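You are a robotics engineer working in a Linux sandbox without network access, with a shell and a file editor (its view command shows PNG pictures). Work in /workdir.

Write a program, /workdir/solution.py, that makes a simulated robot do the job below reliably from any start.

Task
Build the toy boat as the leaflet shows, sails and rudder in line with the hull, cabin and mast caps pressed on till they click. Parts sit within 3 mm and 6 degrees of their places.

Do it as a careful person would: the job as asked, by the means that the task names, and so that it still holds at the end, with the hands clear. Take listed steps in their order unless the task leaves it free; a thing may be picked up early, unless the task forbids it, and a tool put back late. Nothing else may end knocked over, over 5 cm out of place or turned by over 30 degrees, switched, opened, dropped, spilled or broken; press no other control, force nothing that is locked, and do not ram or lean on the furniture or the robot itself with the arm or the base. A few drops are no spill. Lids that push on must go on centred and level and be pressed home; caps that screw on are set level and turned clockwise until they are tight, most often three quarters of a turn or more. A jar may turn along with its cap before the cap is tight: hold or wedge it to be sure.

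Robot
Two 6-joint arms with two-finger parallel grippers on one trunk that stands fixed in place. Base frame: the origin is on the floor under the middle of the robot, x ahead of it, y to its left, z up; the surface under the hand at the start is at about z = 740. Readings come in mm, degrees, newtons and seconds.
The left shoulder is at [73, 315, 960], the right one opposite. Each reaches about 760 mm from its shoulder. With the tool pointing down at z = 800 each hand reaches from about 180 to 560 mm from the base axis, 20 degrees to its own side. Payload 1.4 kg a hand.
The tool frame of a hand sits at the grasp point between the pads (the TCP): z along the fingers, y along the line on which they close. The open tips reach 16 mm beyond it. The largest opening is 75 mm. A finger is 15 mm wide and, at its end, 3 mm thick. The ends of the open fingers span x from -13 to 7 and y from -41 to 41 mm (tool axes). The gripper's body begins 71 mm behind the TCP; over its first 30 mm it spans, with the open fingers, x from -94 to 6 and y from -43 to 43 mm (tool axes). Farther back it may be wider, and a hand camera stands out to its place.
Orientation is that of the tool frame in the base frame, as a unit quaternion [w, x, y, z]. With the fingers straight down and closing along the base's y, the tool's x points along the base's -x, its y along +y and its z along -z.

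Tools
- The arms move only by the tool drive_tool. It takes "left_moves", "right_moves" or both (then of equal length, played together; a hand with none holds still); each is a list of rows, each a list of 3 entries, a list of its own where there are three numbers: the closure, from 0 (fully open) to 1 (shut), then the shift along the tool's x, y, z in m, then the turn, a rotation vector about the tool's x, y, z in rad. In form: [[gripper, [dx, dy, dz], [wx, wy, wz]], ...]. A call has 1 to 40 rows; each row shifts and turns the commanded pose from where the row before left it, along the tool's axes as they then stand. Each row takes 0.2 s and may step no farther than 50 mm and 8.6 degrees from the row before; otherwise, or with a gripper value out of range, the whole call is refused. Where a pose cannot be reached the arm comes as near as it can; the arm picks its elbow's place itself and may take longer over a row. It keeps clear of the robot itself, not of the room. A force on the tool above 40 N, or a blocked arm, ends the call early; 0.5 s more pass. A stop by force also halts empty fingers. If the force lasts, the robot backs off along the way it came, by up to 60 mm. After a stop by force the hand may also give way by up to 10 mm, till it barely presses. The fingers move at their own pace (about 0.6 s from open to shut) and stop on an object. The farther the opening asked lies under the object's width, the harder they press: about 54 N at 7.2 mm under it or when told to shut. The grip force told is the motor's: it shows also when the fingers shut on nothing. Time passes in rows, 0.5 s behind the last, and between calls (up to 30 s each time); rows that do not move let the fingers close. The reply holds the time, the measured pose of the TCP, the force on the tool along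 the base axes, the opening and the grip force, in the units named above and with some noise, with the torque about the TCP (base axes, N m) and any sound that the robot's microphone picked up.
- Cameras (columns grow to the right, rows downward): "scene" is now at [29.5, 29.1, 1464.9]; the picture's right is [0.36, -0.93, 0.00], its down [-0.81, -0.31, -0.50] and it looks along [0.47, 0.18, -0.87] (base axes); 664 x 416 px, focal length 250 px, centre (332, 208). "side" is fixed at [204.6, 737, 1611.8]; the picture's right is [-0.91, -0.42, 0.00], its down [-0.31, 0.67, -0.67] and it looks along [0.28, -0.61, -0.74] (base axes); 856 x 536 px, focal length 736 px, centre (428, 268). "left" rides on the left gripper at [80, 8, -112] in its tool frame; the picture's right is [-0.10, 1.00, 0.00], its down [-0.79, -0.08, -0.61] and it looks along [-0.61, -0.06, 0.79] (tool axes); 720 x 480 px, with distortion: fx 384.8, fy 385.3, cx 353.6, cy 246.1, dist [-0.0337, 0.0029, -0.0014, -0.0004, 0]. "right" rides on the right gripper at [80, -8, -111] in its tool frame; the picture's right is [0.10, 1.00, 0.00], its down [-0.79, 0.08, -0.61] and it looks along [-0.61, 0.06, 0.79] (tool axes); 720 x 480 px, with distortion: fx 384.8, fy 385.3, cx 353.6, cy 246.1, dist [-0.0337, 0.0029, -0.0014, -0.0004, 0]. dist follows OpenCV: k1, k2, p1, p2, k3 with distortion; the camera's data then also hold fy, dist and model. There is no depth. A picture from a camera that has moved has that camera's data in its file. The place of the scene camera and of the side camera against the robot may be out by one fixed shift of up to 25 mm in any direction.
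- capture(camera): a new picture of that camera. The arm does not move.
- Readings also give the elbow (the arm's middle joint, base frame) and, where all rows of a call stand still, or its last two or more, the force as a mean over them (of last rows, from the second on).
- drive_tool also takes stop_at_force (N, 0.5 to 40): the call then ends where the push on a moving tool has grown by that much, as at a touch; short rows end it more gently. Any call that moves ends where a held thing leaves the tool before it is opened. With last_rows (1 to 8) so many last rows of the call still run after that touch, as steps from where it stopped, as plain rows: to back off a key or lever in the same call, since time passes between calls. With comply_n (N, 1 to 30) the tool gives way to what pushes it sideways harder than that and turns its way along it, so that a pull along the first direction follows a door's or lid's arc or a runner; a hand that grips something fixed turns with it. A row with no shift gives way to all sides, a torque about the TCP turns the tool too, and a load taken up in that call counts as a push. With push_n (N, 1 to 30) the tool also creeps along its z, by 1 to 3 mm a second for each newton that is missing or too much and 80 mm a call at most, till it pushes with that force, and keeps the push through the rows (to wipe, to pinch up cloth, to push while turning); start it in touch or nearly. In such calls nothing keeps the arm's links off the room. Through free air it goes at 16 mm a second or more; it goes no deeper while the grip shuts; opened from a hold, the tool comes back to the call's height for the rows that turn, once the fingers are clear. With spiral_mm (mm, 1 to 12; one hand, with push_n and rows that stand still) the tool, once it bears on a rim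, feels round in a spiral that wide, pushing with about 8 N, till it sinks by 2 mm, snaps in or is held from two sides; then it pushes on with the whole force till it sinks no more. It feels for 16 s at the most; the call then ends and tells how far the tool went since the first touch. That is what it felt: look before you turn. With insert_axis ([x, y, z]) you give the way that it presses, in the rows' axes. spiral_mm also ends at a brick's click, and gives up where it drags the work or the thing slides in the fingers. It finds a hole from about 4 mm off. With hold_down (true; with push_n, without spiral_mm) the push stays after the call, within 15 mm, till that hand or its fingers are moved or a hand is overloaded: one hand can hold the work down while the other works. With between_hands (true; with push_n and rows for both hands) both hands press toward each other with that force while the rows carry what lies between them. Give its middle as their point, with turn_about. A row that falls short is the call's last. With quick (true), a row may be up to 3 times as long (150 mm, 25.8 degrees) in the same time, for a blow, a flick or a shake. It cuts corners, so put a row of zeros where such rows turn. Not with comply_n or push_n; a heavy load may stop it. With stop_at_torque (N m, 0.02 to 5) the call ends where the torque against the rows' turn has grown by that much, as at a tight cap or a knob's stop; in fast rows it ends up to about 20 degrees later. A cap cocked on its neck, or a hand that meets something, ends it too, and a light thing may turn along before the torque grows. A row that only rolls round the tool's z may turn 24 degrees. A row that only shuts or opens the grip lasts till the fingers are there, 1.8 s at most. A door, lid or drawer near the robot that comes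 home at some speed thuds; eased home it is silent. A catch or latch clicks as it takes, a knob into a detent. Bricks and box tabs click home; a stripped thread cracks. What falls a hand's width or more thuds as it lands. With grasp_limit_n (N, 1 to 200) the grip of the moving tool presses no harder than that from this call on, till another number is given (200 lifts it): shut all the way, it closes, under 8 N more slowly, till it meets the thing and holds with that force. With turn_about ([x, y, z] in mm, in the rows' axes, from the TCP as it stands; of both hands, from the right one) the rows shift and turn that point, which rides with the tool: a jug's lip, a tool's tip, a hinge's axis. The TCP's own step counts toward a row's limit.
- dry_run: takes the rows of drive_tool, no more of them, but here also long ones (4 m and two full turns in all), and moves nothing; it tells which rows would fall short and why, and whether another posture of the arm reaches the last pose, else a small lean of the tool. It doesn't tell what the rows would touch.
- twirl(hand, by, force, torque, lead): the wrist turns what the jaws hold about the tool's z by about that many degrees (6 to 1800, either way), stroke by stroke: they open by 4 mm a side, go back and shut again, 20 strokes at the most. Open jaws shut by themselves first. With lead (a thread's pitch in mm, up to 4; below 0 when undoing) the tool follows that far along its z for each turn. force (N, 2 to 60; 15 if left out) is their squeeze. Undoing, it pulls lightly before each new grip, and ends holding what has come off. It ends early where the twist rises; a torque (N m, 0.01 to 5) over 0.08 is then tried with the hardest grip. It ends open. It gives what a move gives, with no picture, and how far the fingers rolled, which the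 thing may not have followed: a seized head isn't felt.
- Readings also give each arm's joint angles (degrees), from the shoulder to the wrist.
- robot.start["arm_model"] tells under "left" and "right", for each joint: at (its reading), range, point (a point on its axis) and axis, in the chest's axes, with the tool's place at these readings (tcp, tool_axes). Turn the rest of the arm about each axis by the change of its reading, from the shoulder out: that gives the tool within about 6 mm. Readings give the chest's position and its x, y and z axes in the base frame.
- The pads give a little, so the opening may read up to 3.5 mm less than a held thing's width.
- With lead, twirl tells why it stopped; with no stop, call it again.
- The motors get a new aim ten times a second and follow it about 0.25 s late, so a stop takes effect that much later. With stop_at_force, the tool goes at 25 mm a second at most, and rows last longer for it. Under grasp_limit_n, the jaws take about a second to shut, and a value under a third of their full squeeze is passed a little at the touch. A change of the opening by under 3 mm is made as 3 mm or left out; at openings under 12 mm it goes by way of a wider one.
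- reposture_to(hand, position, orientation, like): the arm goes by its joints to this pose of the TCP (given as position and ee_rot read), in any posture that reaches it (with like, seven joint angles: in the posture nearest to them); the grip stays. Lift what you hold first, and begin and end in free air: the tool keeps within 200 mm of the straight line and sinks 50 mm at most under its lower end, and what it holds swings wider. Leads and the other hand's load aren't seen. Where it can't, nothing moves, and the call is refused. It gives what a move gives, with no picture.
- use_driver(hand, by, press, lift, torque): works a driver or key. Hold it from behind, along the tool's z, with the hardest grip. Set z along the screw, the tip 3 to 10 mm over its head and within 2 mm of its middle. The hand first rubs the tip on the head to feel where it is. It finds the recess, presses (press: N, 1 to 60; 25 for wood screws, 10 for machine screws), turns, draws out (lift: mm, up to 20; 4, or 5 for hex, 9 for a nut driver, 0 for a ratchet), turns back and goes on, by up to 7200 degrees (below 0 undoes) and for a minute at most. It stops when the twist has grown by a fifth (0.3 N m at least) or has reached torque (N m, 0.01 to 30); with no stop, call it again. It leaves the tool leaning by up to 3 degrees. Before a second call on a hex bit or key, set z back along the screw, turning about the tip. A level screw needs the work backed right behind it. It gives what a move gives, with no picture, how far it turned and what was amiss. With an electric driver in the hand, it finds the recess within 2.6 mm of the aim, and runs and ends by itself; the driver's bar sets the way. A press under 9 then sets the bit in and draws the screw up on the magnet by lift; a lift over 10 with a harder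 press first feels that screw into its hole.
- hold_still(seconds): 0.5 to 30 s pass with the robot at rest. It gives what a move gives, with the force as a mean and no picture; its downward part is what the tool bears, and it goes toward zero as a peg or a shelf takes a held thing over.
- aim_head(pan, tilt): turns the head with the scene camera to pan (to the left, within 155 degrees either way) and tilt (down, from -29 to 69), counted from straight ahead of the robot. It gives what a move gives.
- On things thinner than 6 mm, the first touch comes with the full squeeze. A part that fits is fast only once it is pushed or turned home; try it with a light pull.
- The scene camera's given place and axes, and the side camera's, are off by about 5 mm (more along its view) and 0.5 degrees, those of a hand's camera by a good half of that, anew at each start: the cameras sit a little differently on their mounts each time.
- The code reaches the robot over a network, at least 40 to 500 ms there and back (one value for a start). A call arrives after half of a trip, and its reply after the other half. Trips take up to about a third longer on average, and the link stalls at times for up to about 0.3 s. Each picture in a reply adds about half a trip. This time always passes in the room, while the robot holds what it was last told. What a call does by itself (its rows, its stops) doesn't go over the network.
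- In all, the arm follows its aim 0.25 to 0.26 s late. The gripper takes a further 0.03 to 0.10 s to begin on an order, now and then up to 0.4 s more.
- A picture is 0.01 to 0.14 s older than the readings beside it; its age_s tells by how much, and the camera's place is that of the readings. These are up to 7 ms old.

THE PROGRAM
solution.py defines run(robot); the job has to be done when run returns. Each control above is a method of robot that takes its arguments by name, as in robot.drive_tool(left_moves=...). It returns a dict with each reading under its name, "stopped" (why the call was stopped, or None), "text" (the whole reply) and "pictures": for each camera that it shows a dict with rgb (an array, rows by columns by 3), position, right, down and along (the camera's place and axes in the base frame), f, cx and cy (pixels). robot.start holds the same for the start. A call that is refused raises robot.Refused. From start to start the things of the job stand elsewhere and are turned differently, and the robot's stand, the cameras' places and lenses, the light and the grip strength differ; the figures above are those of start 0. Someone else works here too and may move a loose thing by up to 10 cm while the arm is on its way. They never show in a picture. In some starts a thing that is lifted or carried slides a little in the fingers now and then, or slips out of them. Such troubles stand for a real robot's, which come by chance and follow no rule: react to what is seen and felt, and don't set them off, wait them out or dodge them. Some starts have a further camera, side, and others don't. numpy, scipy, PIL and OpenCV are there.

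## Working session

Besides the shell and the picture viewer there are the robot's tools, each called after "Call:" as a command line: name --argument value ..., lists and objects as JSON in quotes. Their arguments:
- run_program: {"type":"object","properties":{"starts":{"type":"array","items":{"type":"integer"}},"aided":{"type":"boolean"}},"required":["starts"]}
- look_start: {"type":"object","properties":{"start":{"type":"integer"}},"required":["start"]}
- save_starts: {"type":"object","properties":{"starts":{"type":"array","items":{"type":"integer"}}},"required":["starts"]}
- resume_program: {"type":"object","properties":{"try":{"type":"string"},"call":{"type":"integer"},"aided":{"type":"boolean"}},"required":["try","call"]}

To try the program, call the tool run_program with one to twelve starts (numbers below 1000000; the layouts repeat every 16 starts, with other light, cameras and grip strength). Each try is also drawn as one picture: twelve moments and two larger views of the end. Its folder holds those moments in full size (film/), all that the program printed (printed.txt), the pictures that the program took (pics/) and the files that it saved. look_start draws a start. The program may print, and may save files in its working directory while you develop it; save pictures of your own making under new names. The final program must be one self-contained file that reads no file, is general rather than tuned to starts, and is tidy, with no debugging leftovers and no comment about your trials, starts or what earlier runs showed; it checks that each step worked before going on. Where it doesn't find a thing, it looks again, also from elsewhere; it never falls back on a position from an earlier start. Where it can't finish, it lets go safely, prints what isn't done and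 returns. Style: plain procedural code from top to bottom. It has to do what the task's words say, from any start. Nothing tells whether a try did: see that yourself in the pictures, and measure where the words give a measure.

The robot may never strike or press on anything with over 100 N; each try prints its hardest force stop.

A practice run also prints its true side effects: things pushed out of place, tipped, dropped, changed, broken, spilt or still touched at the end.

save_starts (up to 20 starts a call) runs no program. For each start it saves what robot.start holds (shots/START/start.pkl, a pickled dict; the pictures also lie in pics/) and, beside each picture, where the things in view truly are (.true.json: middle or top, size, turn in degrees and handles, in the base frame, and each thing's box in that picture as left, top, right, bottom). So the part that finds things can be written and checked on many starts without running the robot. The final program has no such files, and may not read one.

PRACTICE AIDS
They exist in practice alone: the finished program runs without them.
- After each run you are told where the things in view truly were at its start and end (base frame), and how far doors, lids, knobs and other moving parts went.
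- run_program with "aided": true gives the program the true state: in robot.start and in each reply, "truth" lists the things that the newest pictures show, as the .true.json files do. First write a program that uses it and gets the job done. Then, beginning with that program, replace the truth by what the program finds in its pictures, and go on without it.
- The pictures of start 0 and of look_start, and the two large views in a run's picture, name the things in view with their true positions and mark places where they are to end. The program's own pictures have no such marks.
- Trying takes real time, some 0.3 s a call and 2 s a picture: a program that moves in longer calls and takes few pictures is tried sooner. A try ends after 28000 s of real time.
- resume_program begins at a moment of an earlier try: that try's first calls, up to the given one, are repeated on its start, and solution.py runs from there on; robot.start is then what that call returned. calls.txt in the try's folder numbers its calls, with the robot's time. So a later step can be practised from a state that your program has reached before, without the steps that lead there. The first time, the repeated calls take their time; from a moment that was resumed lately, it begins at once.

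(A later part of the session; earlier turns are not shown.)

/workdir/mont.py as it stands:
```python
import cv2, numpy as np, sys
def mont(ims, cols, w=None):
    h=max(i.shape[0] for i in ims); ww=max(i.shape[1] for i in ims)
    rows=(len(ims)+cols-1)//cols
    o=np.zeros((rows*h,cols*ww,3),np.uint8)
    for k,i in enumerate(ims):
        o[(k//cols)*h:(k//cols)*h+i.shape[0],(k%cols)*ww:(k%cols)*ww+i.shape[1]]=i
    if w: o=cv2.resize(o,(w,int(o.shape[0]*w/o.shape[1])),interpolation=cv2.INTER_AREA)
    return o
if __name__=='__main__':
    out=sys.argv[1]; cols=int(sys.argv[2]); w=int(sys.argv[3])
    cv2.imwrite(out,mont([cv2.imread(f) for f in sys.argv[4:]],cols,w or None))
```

```bash
cd /workdir; grep -c skip runs/004_start1/printed.txt; grep skip runs/004_start1/printed.txt | tr '\n' ';'; python3 - <<'E'
import pickle,cv2,numpy as np
from mont import mont
L=pickle.load(open('runs/004_start1/log.pkl','rb'))
ims=[]
for i,r in enumerate(L):
    if r['tag']!='start' and r.get('pictures'):
        for c,p in r['pictures'].items():
            im=p['rgb'][::-1,::-1,::-1].copy(); cv2.putText(im,f"{i} {r['tag']}",(5,25),0,0.8,(0,255,0),2); ims.append(im)
print(len(ims))
cv2.imwrite('view/a.png',mont(ims,5,2000))
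E
```

```text
18
skip hull 90 0 [445.  69. 983.];skip hull 90 15 [445.  36. 943.];skip hull 45 20 [500.  77. 868.];skip hull 90 10 [465.  96. 862.];skip hull 90 10 [396. 110. 862.];skip hull 45 0 [348. 139. 861.];skip hull 0 0 [357. 133. 861.];skip hull 0 15 [395. 120. 861.];skip hull 0 25 [450. 106. 859.];skip hull 0 20 [354. 110. 960.];skip hull 130 0 [468.  72. 983.];skip hull 130 0 [395. 111. 880.];skip boat cabin 0 25 [628. -25. 816.];skip ballast weight 0 25 [671. -89. 821.];skip block 80 15 [ 489.  269. 1007.];skip block -85 15 [ 479.  401. 1007.];skip block 90 20 [551. 196. 961.];skip hull -130 0 [ 472.  138. 1002.];27
```

View /workdir/view/a.png

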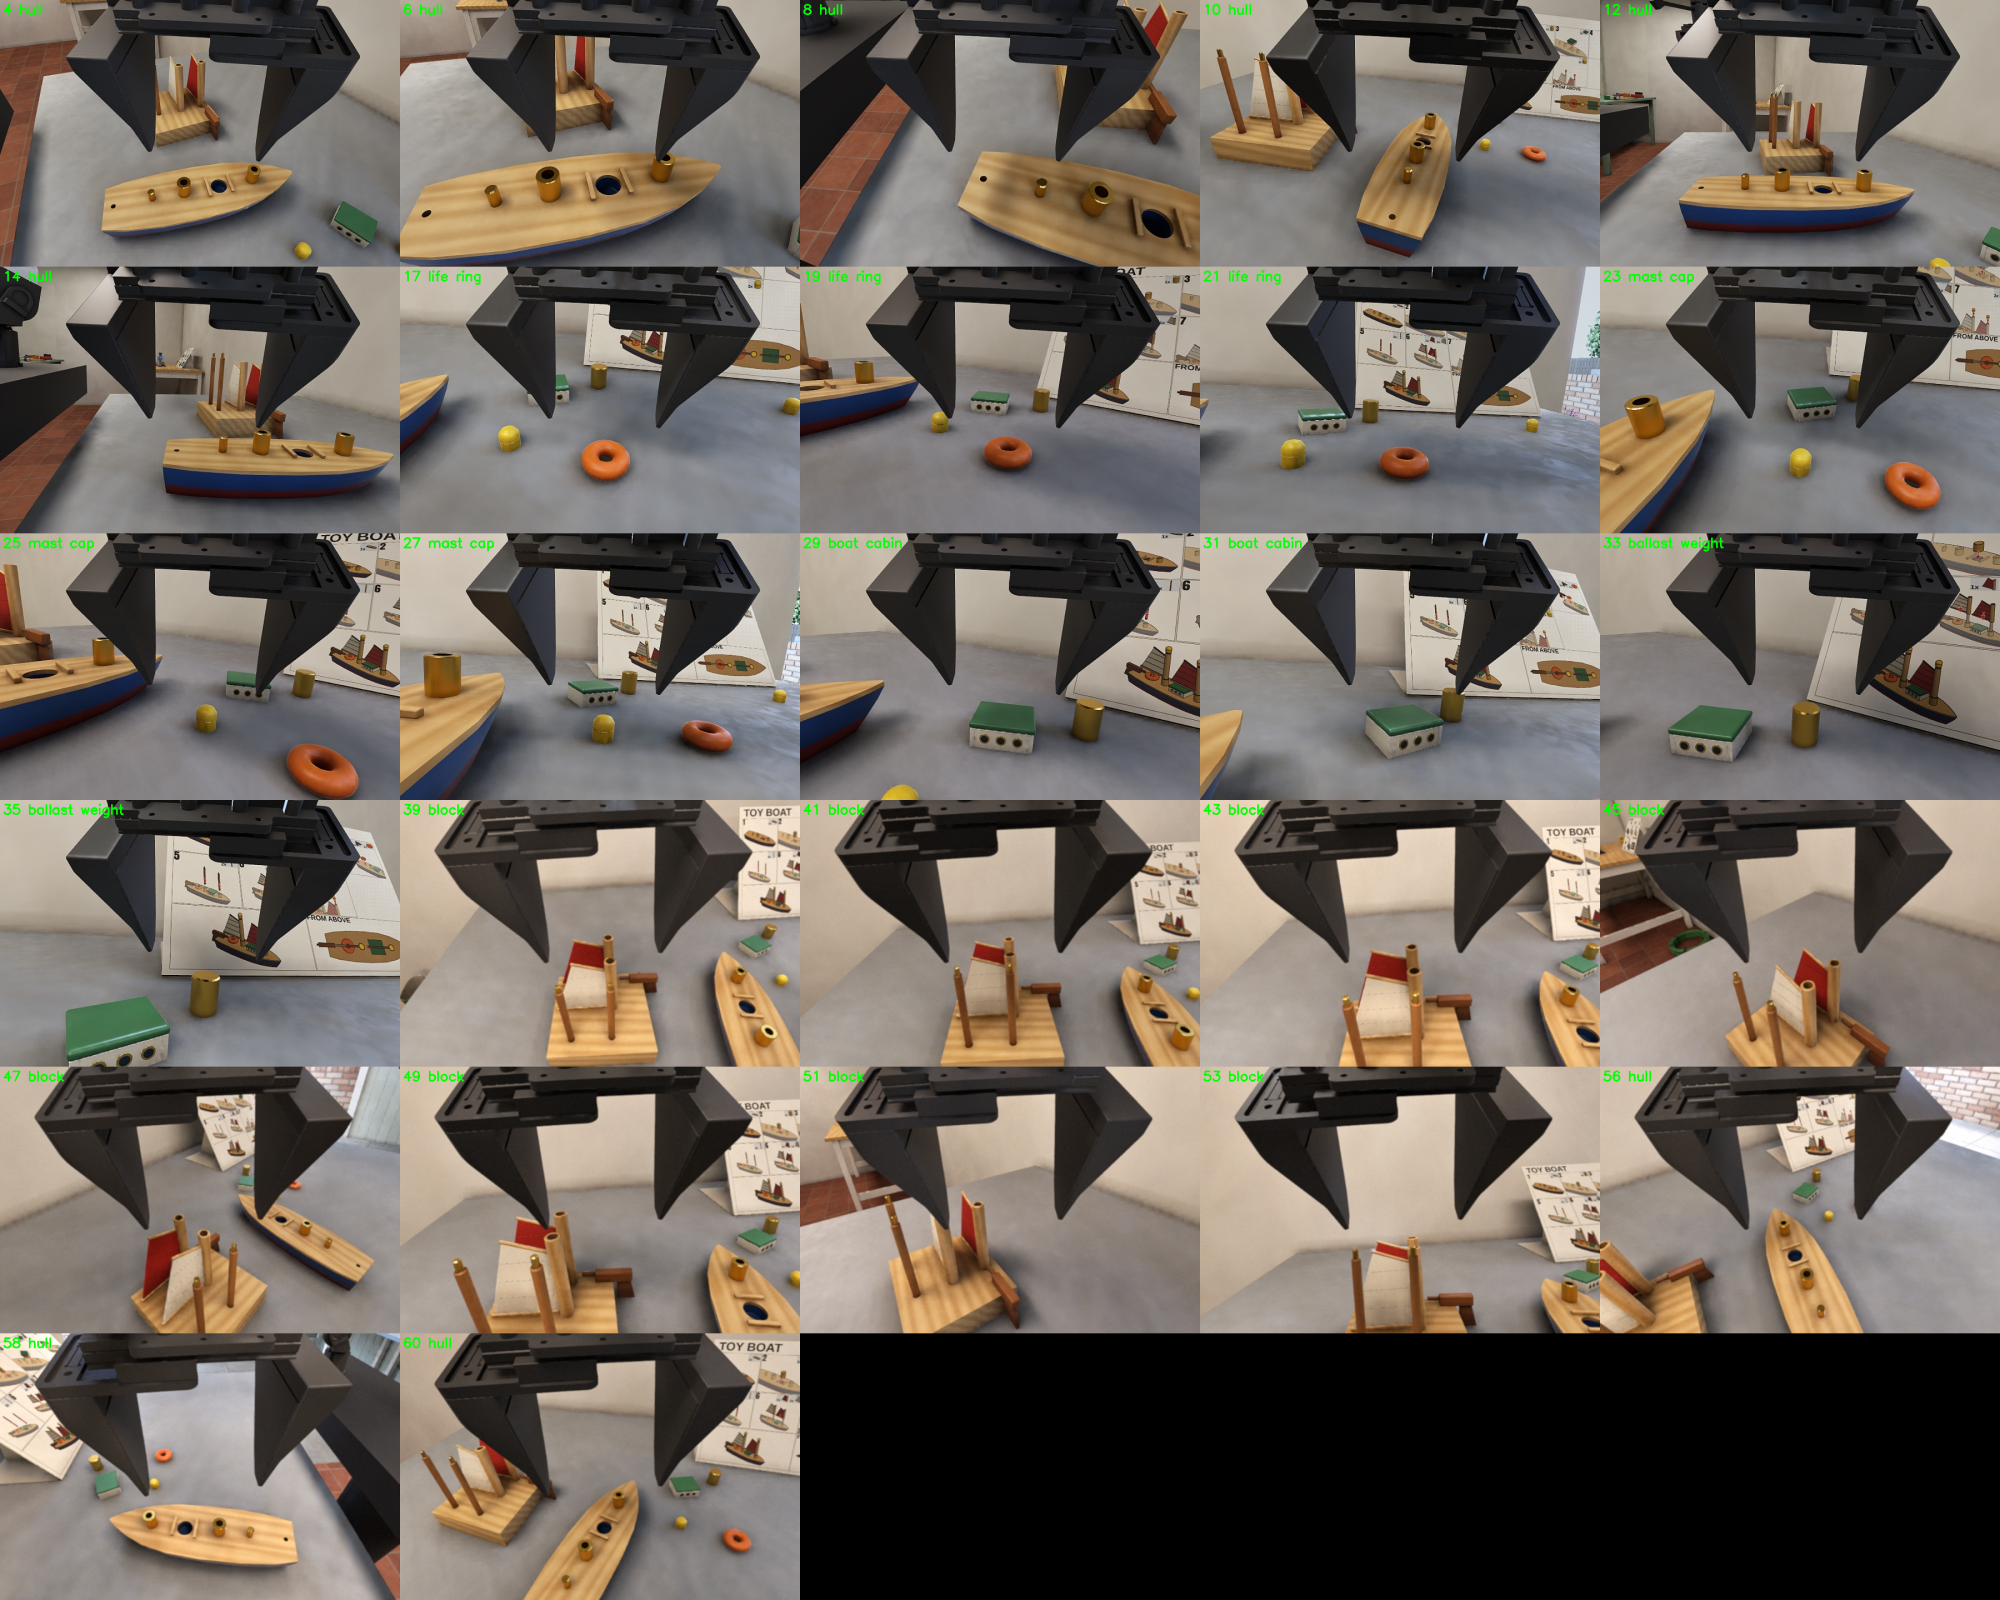

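```bash
cd /workdir; cat > zoom.py <<'E'
import pickle,cv2,numpy as np,sys
from mont import mont
def crop(im,x0,y0,x1,y1,s,grid=20):
    o=cv2.resize(im[y0:y1,x0:x1],None,fx=s,fy=s,interpolation=cv2.INTER_CUBIC)[::-1,::-1].copy()
    H,W=o.shape[:2]
    if grid:
        for x in range(-(-x0//grid)*grid,x1,grid):
            X=int(W-1-((x-x0+.5)*s-.5)); cv2.line(o,(X,0),(X,8),(0,255,0)); cv2.putText(o,str(x),(X-12,20),0,.38,(0,255,0))
        for y in range(-(-y0//grid)*grid,y1,grid):
            Y=int(H-1-((y-y0+.5)*s-.5)); cv2.line(o,(0,Y),(8,Y),(0,255,0)); cv2.putText(o,str(y),(10,Y+4),0,.38,(0,255,0))
    return o
def pic(L,i): return list(L[i]['pictures'].values())[0]
def bgr(L,i): return pic(L,i)['rgb'][:,:,::-1].copy()
E
python3 - <<'E'
from zoom import *
L=pickle.load(open('runs/004_start1/log.pkl','rb'))
cv2.imwrite('view/a.png',mont([crop(bgr(L,6),130,10,720,220,3),crop(bgr(L,14),0,30,440,220,4)],1))
cv2.imwrite('view/b.png',mont([crop(bgr(L,49),280,0,600,240,2.5),crop(bgr(L,53),160,0,480,240,2.5),crop(bgr(L,51),300,0,620,260,2.3),crop(bgr(L,12),250,150,450,320,3.5)],2))
cv2.imwrite('view/c.png',mont([crop(bgr(L,27),310,80,400,170,5),crop(bgr(L,29),280,70,430,190,3.7),crop(bgr(L,21),280,80,400,170,5),crop(bgr(L,35),310,80,400,180,4.5)],4))
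E
```

```text
(no output)
```

View /workdir/view/a.png

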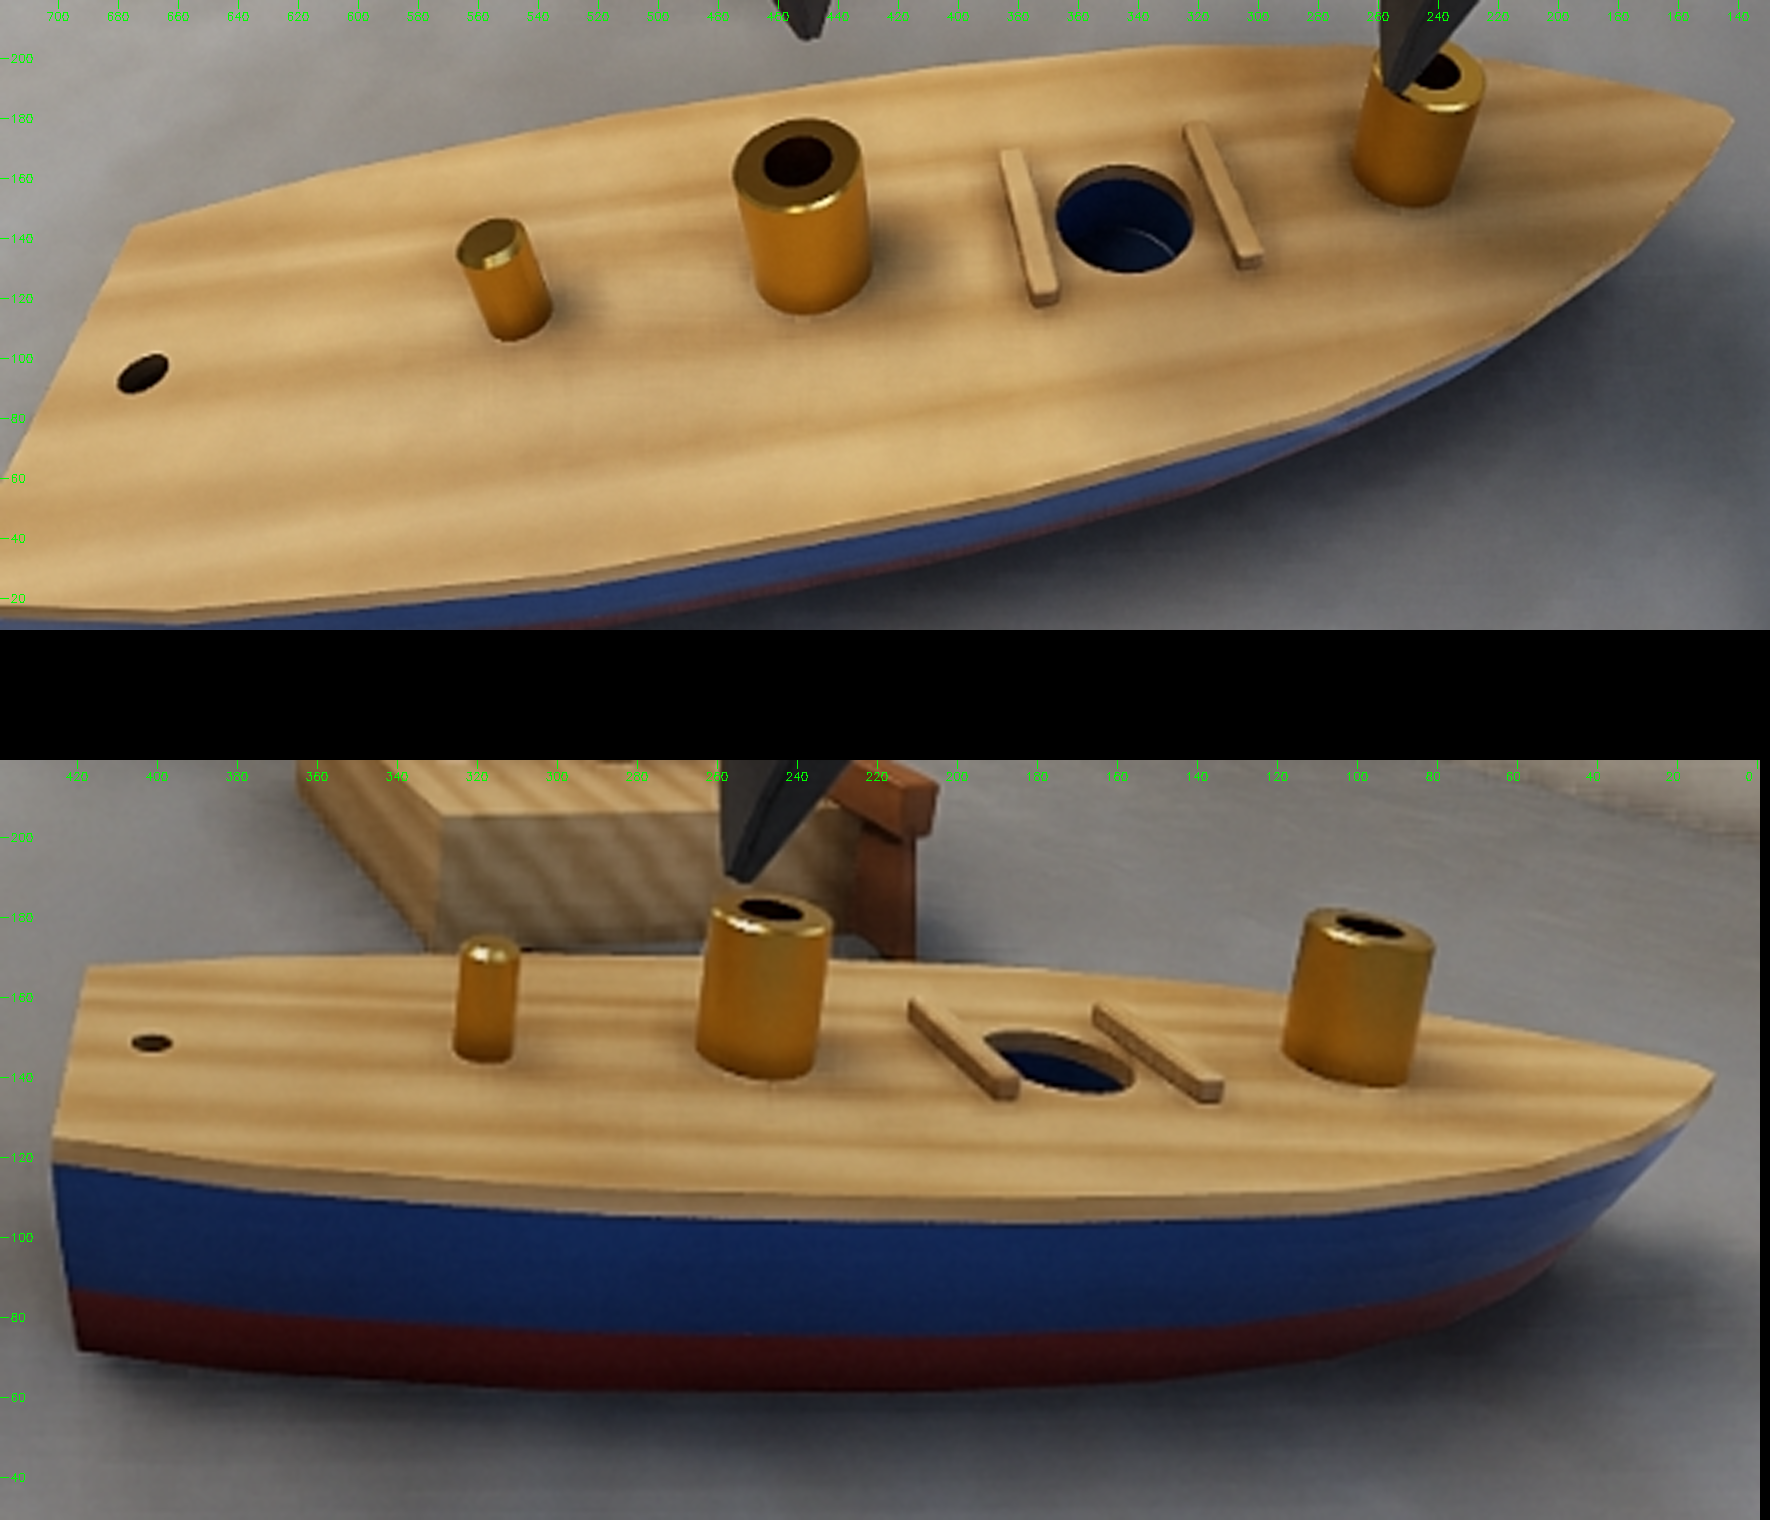

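View /workdir/view/b.png

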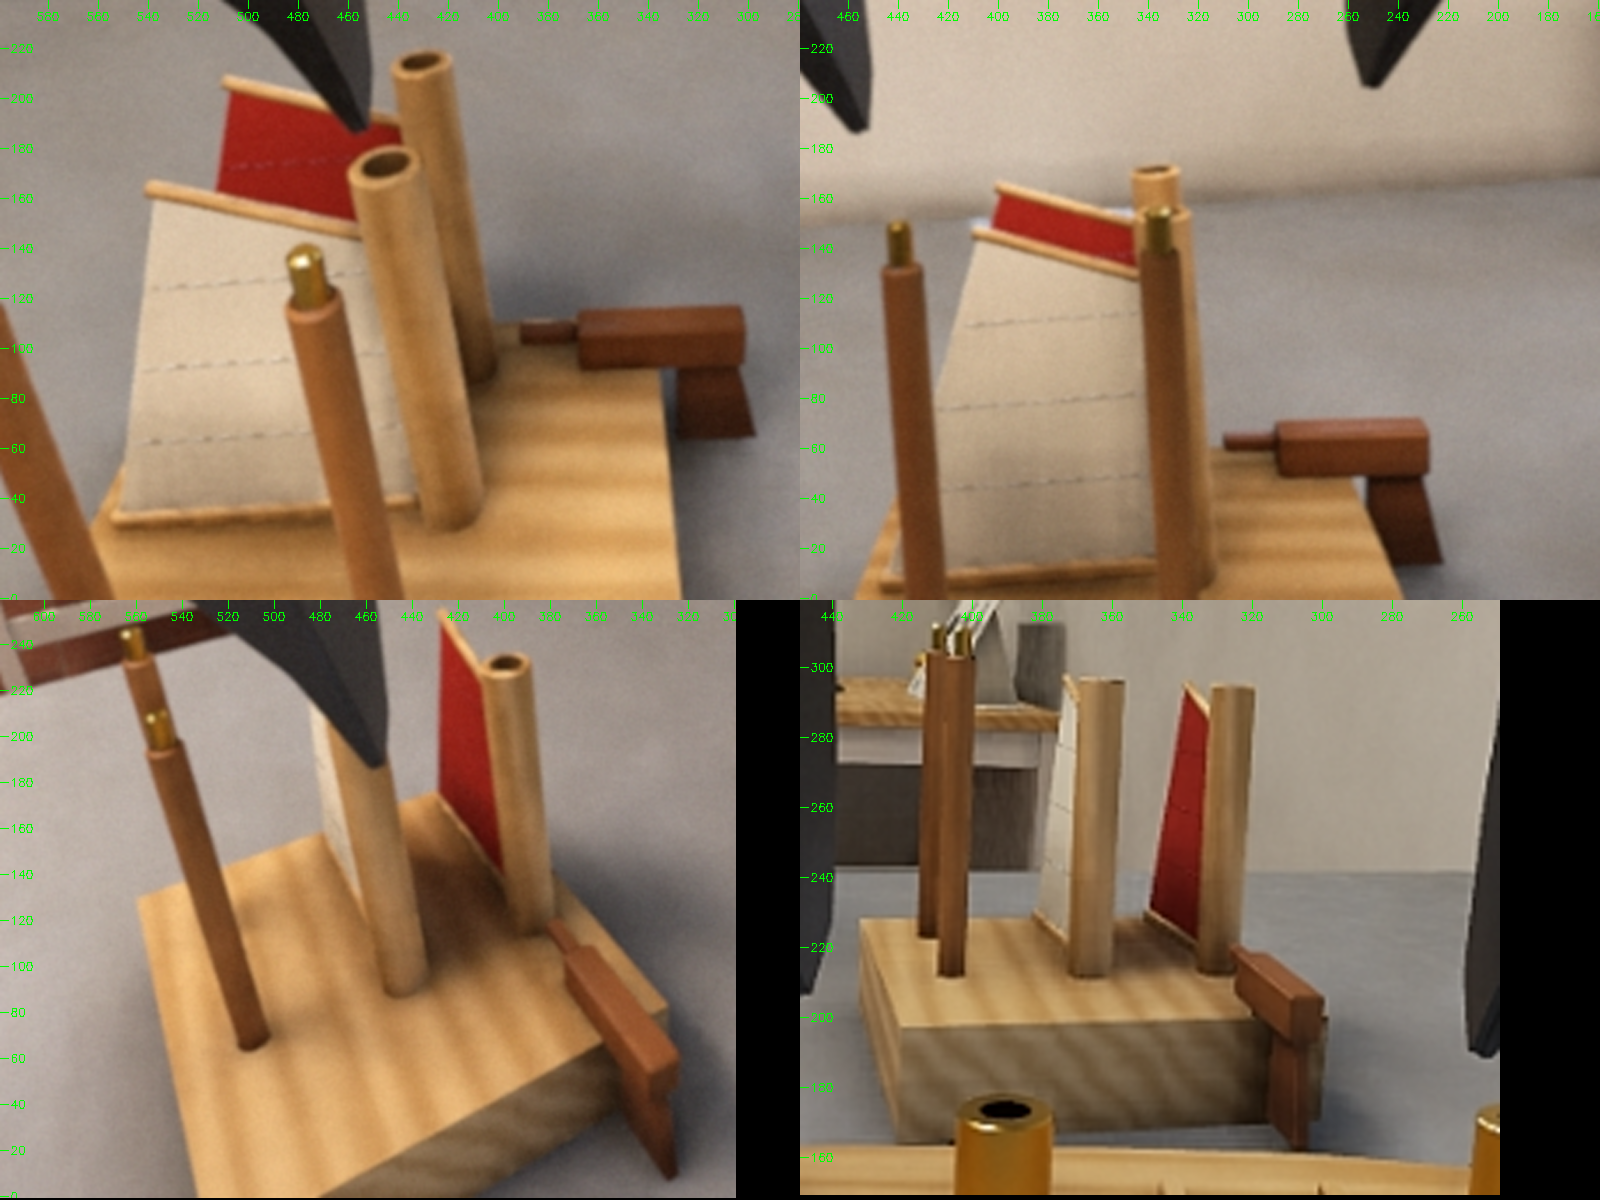

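View /workdir/view/c.png

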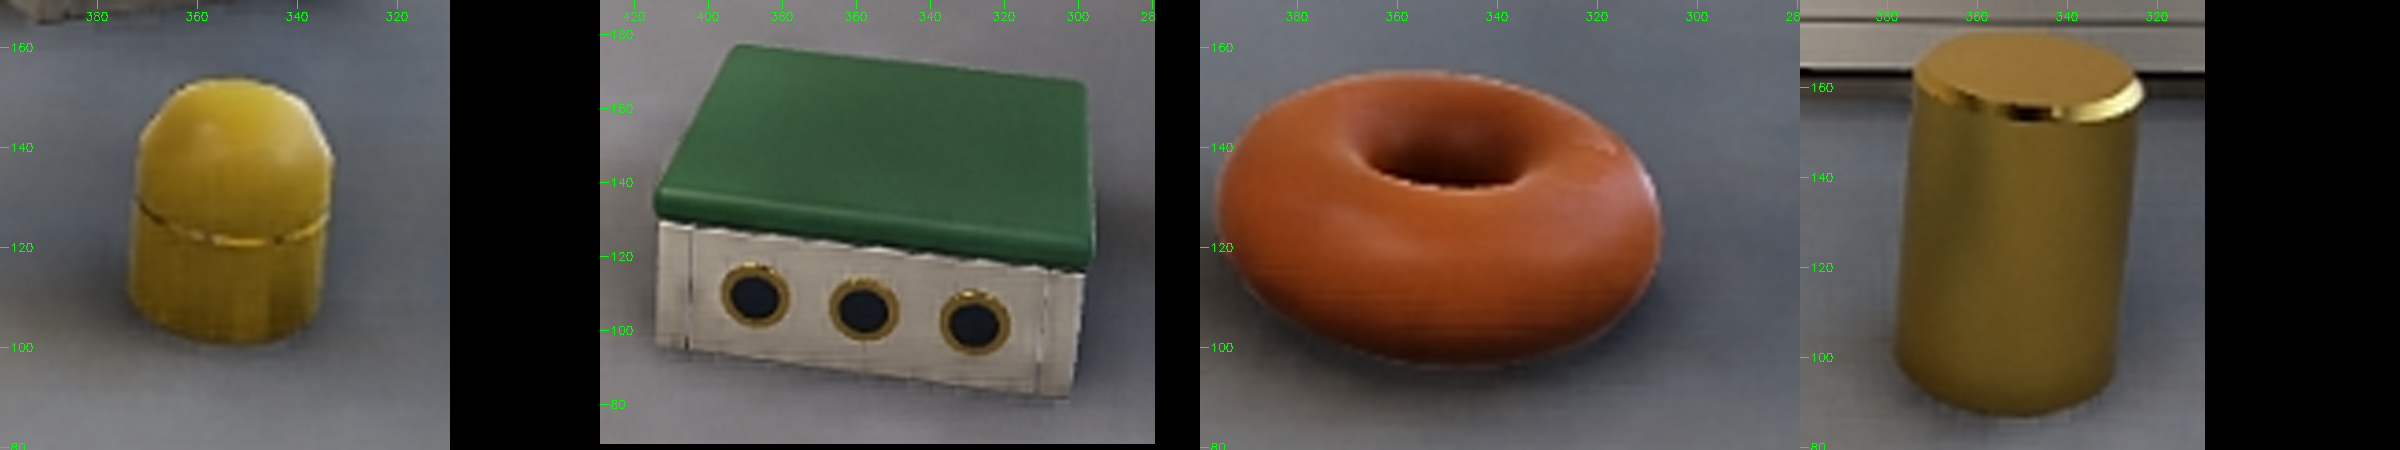

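```bash
cd /workdir; cat > /tmp/ba.py <<'E'
import sys; sys.path[:0]=['/workdir','/workdir/src']
from zoom import *; from xlib import *
from scipy.optimize import least_squares
np.set_printoptions(precision=1,suppress=True,linewidth=150)
L=pickle.load(open('/workdir/runs/004_start1/log.pkl','rb'))
a=dict(rh=(143,373),bo=(491,240),sa=(797,160),we=(1125,218),sf=(1432,72),bow=(1733,120),sl=(132,228),r1l=(1012,150),r1r=(1045,290),r2l=(1196,123),r2r=(1250,255))
b=dict(rh=(152,1043),bo=(490,942),sa=(771,909),we=(1060,1061),sf=(1371,925),bow=(1714,1074),sl=(86,967),sr=(52,1137),r1l=(916,999),r1r=(1005,1080),r2l=(1102,1005),r2r=(1210,1082))
obs={6:{k:(719.5-(X+.5)/3,219.5-(Y+.5)/3) for k,(X,Y) in a.items()},14:{k:(439.5-(X+.5)/4,219.5-(Y-759.5)/4) for k,(X,Y) in b.items()}}
def und(p,uv):
    K=np.array([[p['f'],0,p['cx']],[0,p['fy'],p['cy']],[0,0,1]]); return cv2.undistortPoints(np.array(uv,float).reshape(-1,1,2),K,p['dist']).reshape(-1,2)
Rh=Rot.from_euler('z',-12,degrees=True).as_matrix(); ph=np.array([453,102,740.])
def cam(i,d):
    p=pic(L,i); R=Rh.T@np.stack([p['right'],p['down'],p['along']],1); return R@Rot.from_rotvec(d[3:]/100).as_matrix(), Rh.T@(p['position']-ph)+d[:3]
def pts(m):
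    D,xr,xb,zb,xa,xw,xf,ws,r1,r2,rl,rz=m
    return dict(rh=(xr,0,D),bo=(xb,0,zb),sa=(xa,0,66),we=(xw,0,D),sf=(xf,0,66),bow=(150,0,D),sl=(-150,ws,D),sr=(-150,-ws,D),r1l=(r1,rl,rz),r1r=(r1,-rl,rz),r2l=(r2,rl,rz),r2r=(r2,-rl,rz))
def res(x):
    P=pts(x[:12]); o=[]
    for j,i in enumerate(obs):
        R,t=cam(i,x[12+6*j:18+6*j]); Q=(np.array([P[k] for k in obs[i]])-t)@R
        o.append(((Q[:,:2]/Q[:,2:]-und(pic(L,i),list(obs[i].values())))*385).ravel())
    return np.concatenate(o+[x[12:]/30])
s=least_squares(res,[44,-138,-75,60,-30,15,75,30,-3,33,16,48]+[0]*12); print(s.x,np.abs(s.fun).max())
def back(i,j,uv,z=None,y=None):
    R,t=cam(i,s.x[12+6*j:18+6*j]); d=np.c_[und(pic(L,i),uv),np.ones(len(uv))]@R.T
    return t+d*((z-t[2])/d[:,2:])
D=s.x[0]
print(back(6,0,[(719.5-(X+.5)/3,219.5-(Y+.5)/3) for X,Y in [(325,174),(622,115),(918,70),(1175,45),(1380,45),(1533,66),(1718,106),(1640,243),(1520,327),(1325,408),(1015,491),(585,572),(180,610)]],D))
# sizes
print(back(6,0,[(719.5-(X+.5)/3,219.5-(Y+.5)/3) for X,Y in [(1056,218),(1194,218),(118,380),(168,366)]],D),back(6,0,[(719.5-(X+.5)/3,219.5-(Y+.5)/3) for X,Y in [(763,163),(832,158),(733,172),(862,160)]],66))
for n,c in [('mast',(447,382)),('mast',(445,322)),('ws',(496,359)),('rs',(546,357)),('rud',(544,262))]:
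    print(n,Rot.from_euler('z',91,degrees=True).apply([c[0]-493,c[1]-336,0]))
E
python3 /tmp/ba.py
```

```text
[  39.2 -137.3  -82.6   58.2  -36.1   19.2   73.5   30.7    0.7   36.5   15.7   44.    -7.9   -5.7    4.     6.    -2.7   -0.3   -2.2   -8.1    2.4
    6.2   -1.9    0.5] 0.8894284130254251
[[-121.1   37.6   39.2]
 [ -70.2   43.2   39.2]
 [ -12.9   45.4   39.2]
 [  41.5   43.1   39.2]
 [  85.7   34.9   39.2]
 [ 116.    22.4   39.2]
 [ 149.1    3.7   39.2]
 [ 110.1  -24.4   39.2]
 [  78.5  -35.6   39.2]
 [  39.9  -42.3   39.2]
 [  -9.8  -44.9   39.2]
 [ -68.8  -44.    39.2]
 [-119.7  -38.7   39.2]]
[[   6.7    2.7   39.2]
 [  31.2   -2.3   39.2]
 [-140.6   -0.7   39.2]
 [-134.1    0.5   39.2]] [[-41.4   0.5  66. ]
 [-30.9  -0.5  66. ]
 [-45.9  -0.5  66. ]
 [-26.3  -1.8  66. ]]
mast [-45.2 -46.8   0. ]
mast [ 14.8 -47.7   0. ]
ws [-23.    2.6   0. ]
rs [-21.9  52.6   0. ]
rud [73.1 52.3  0. ]
```

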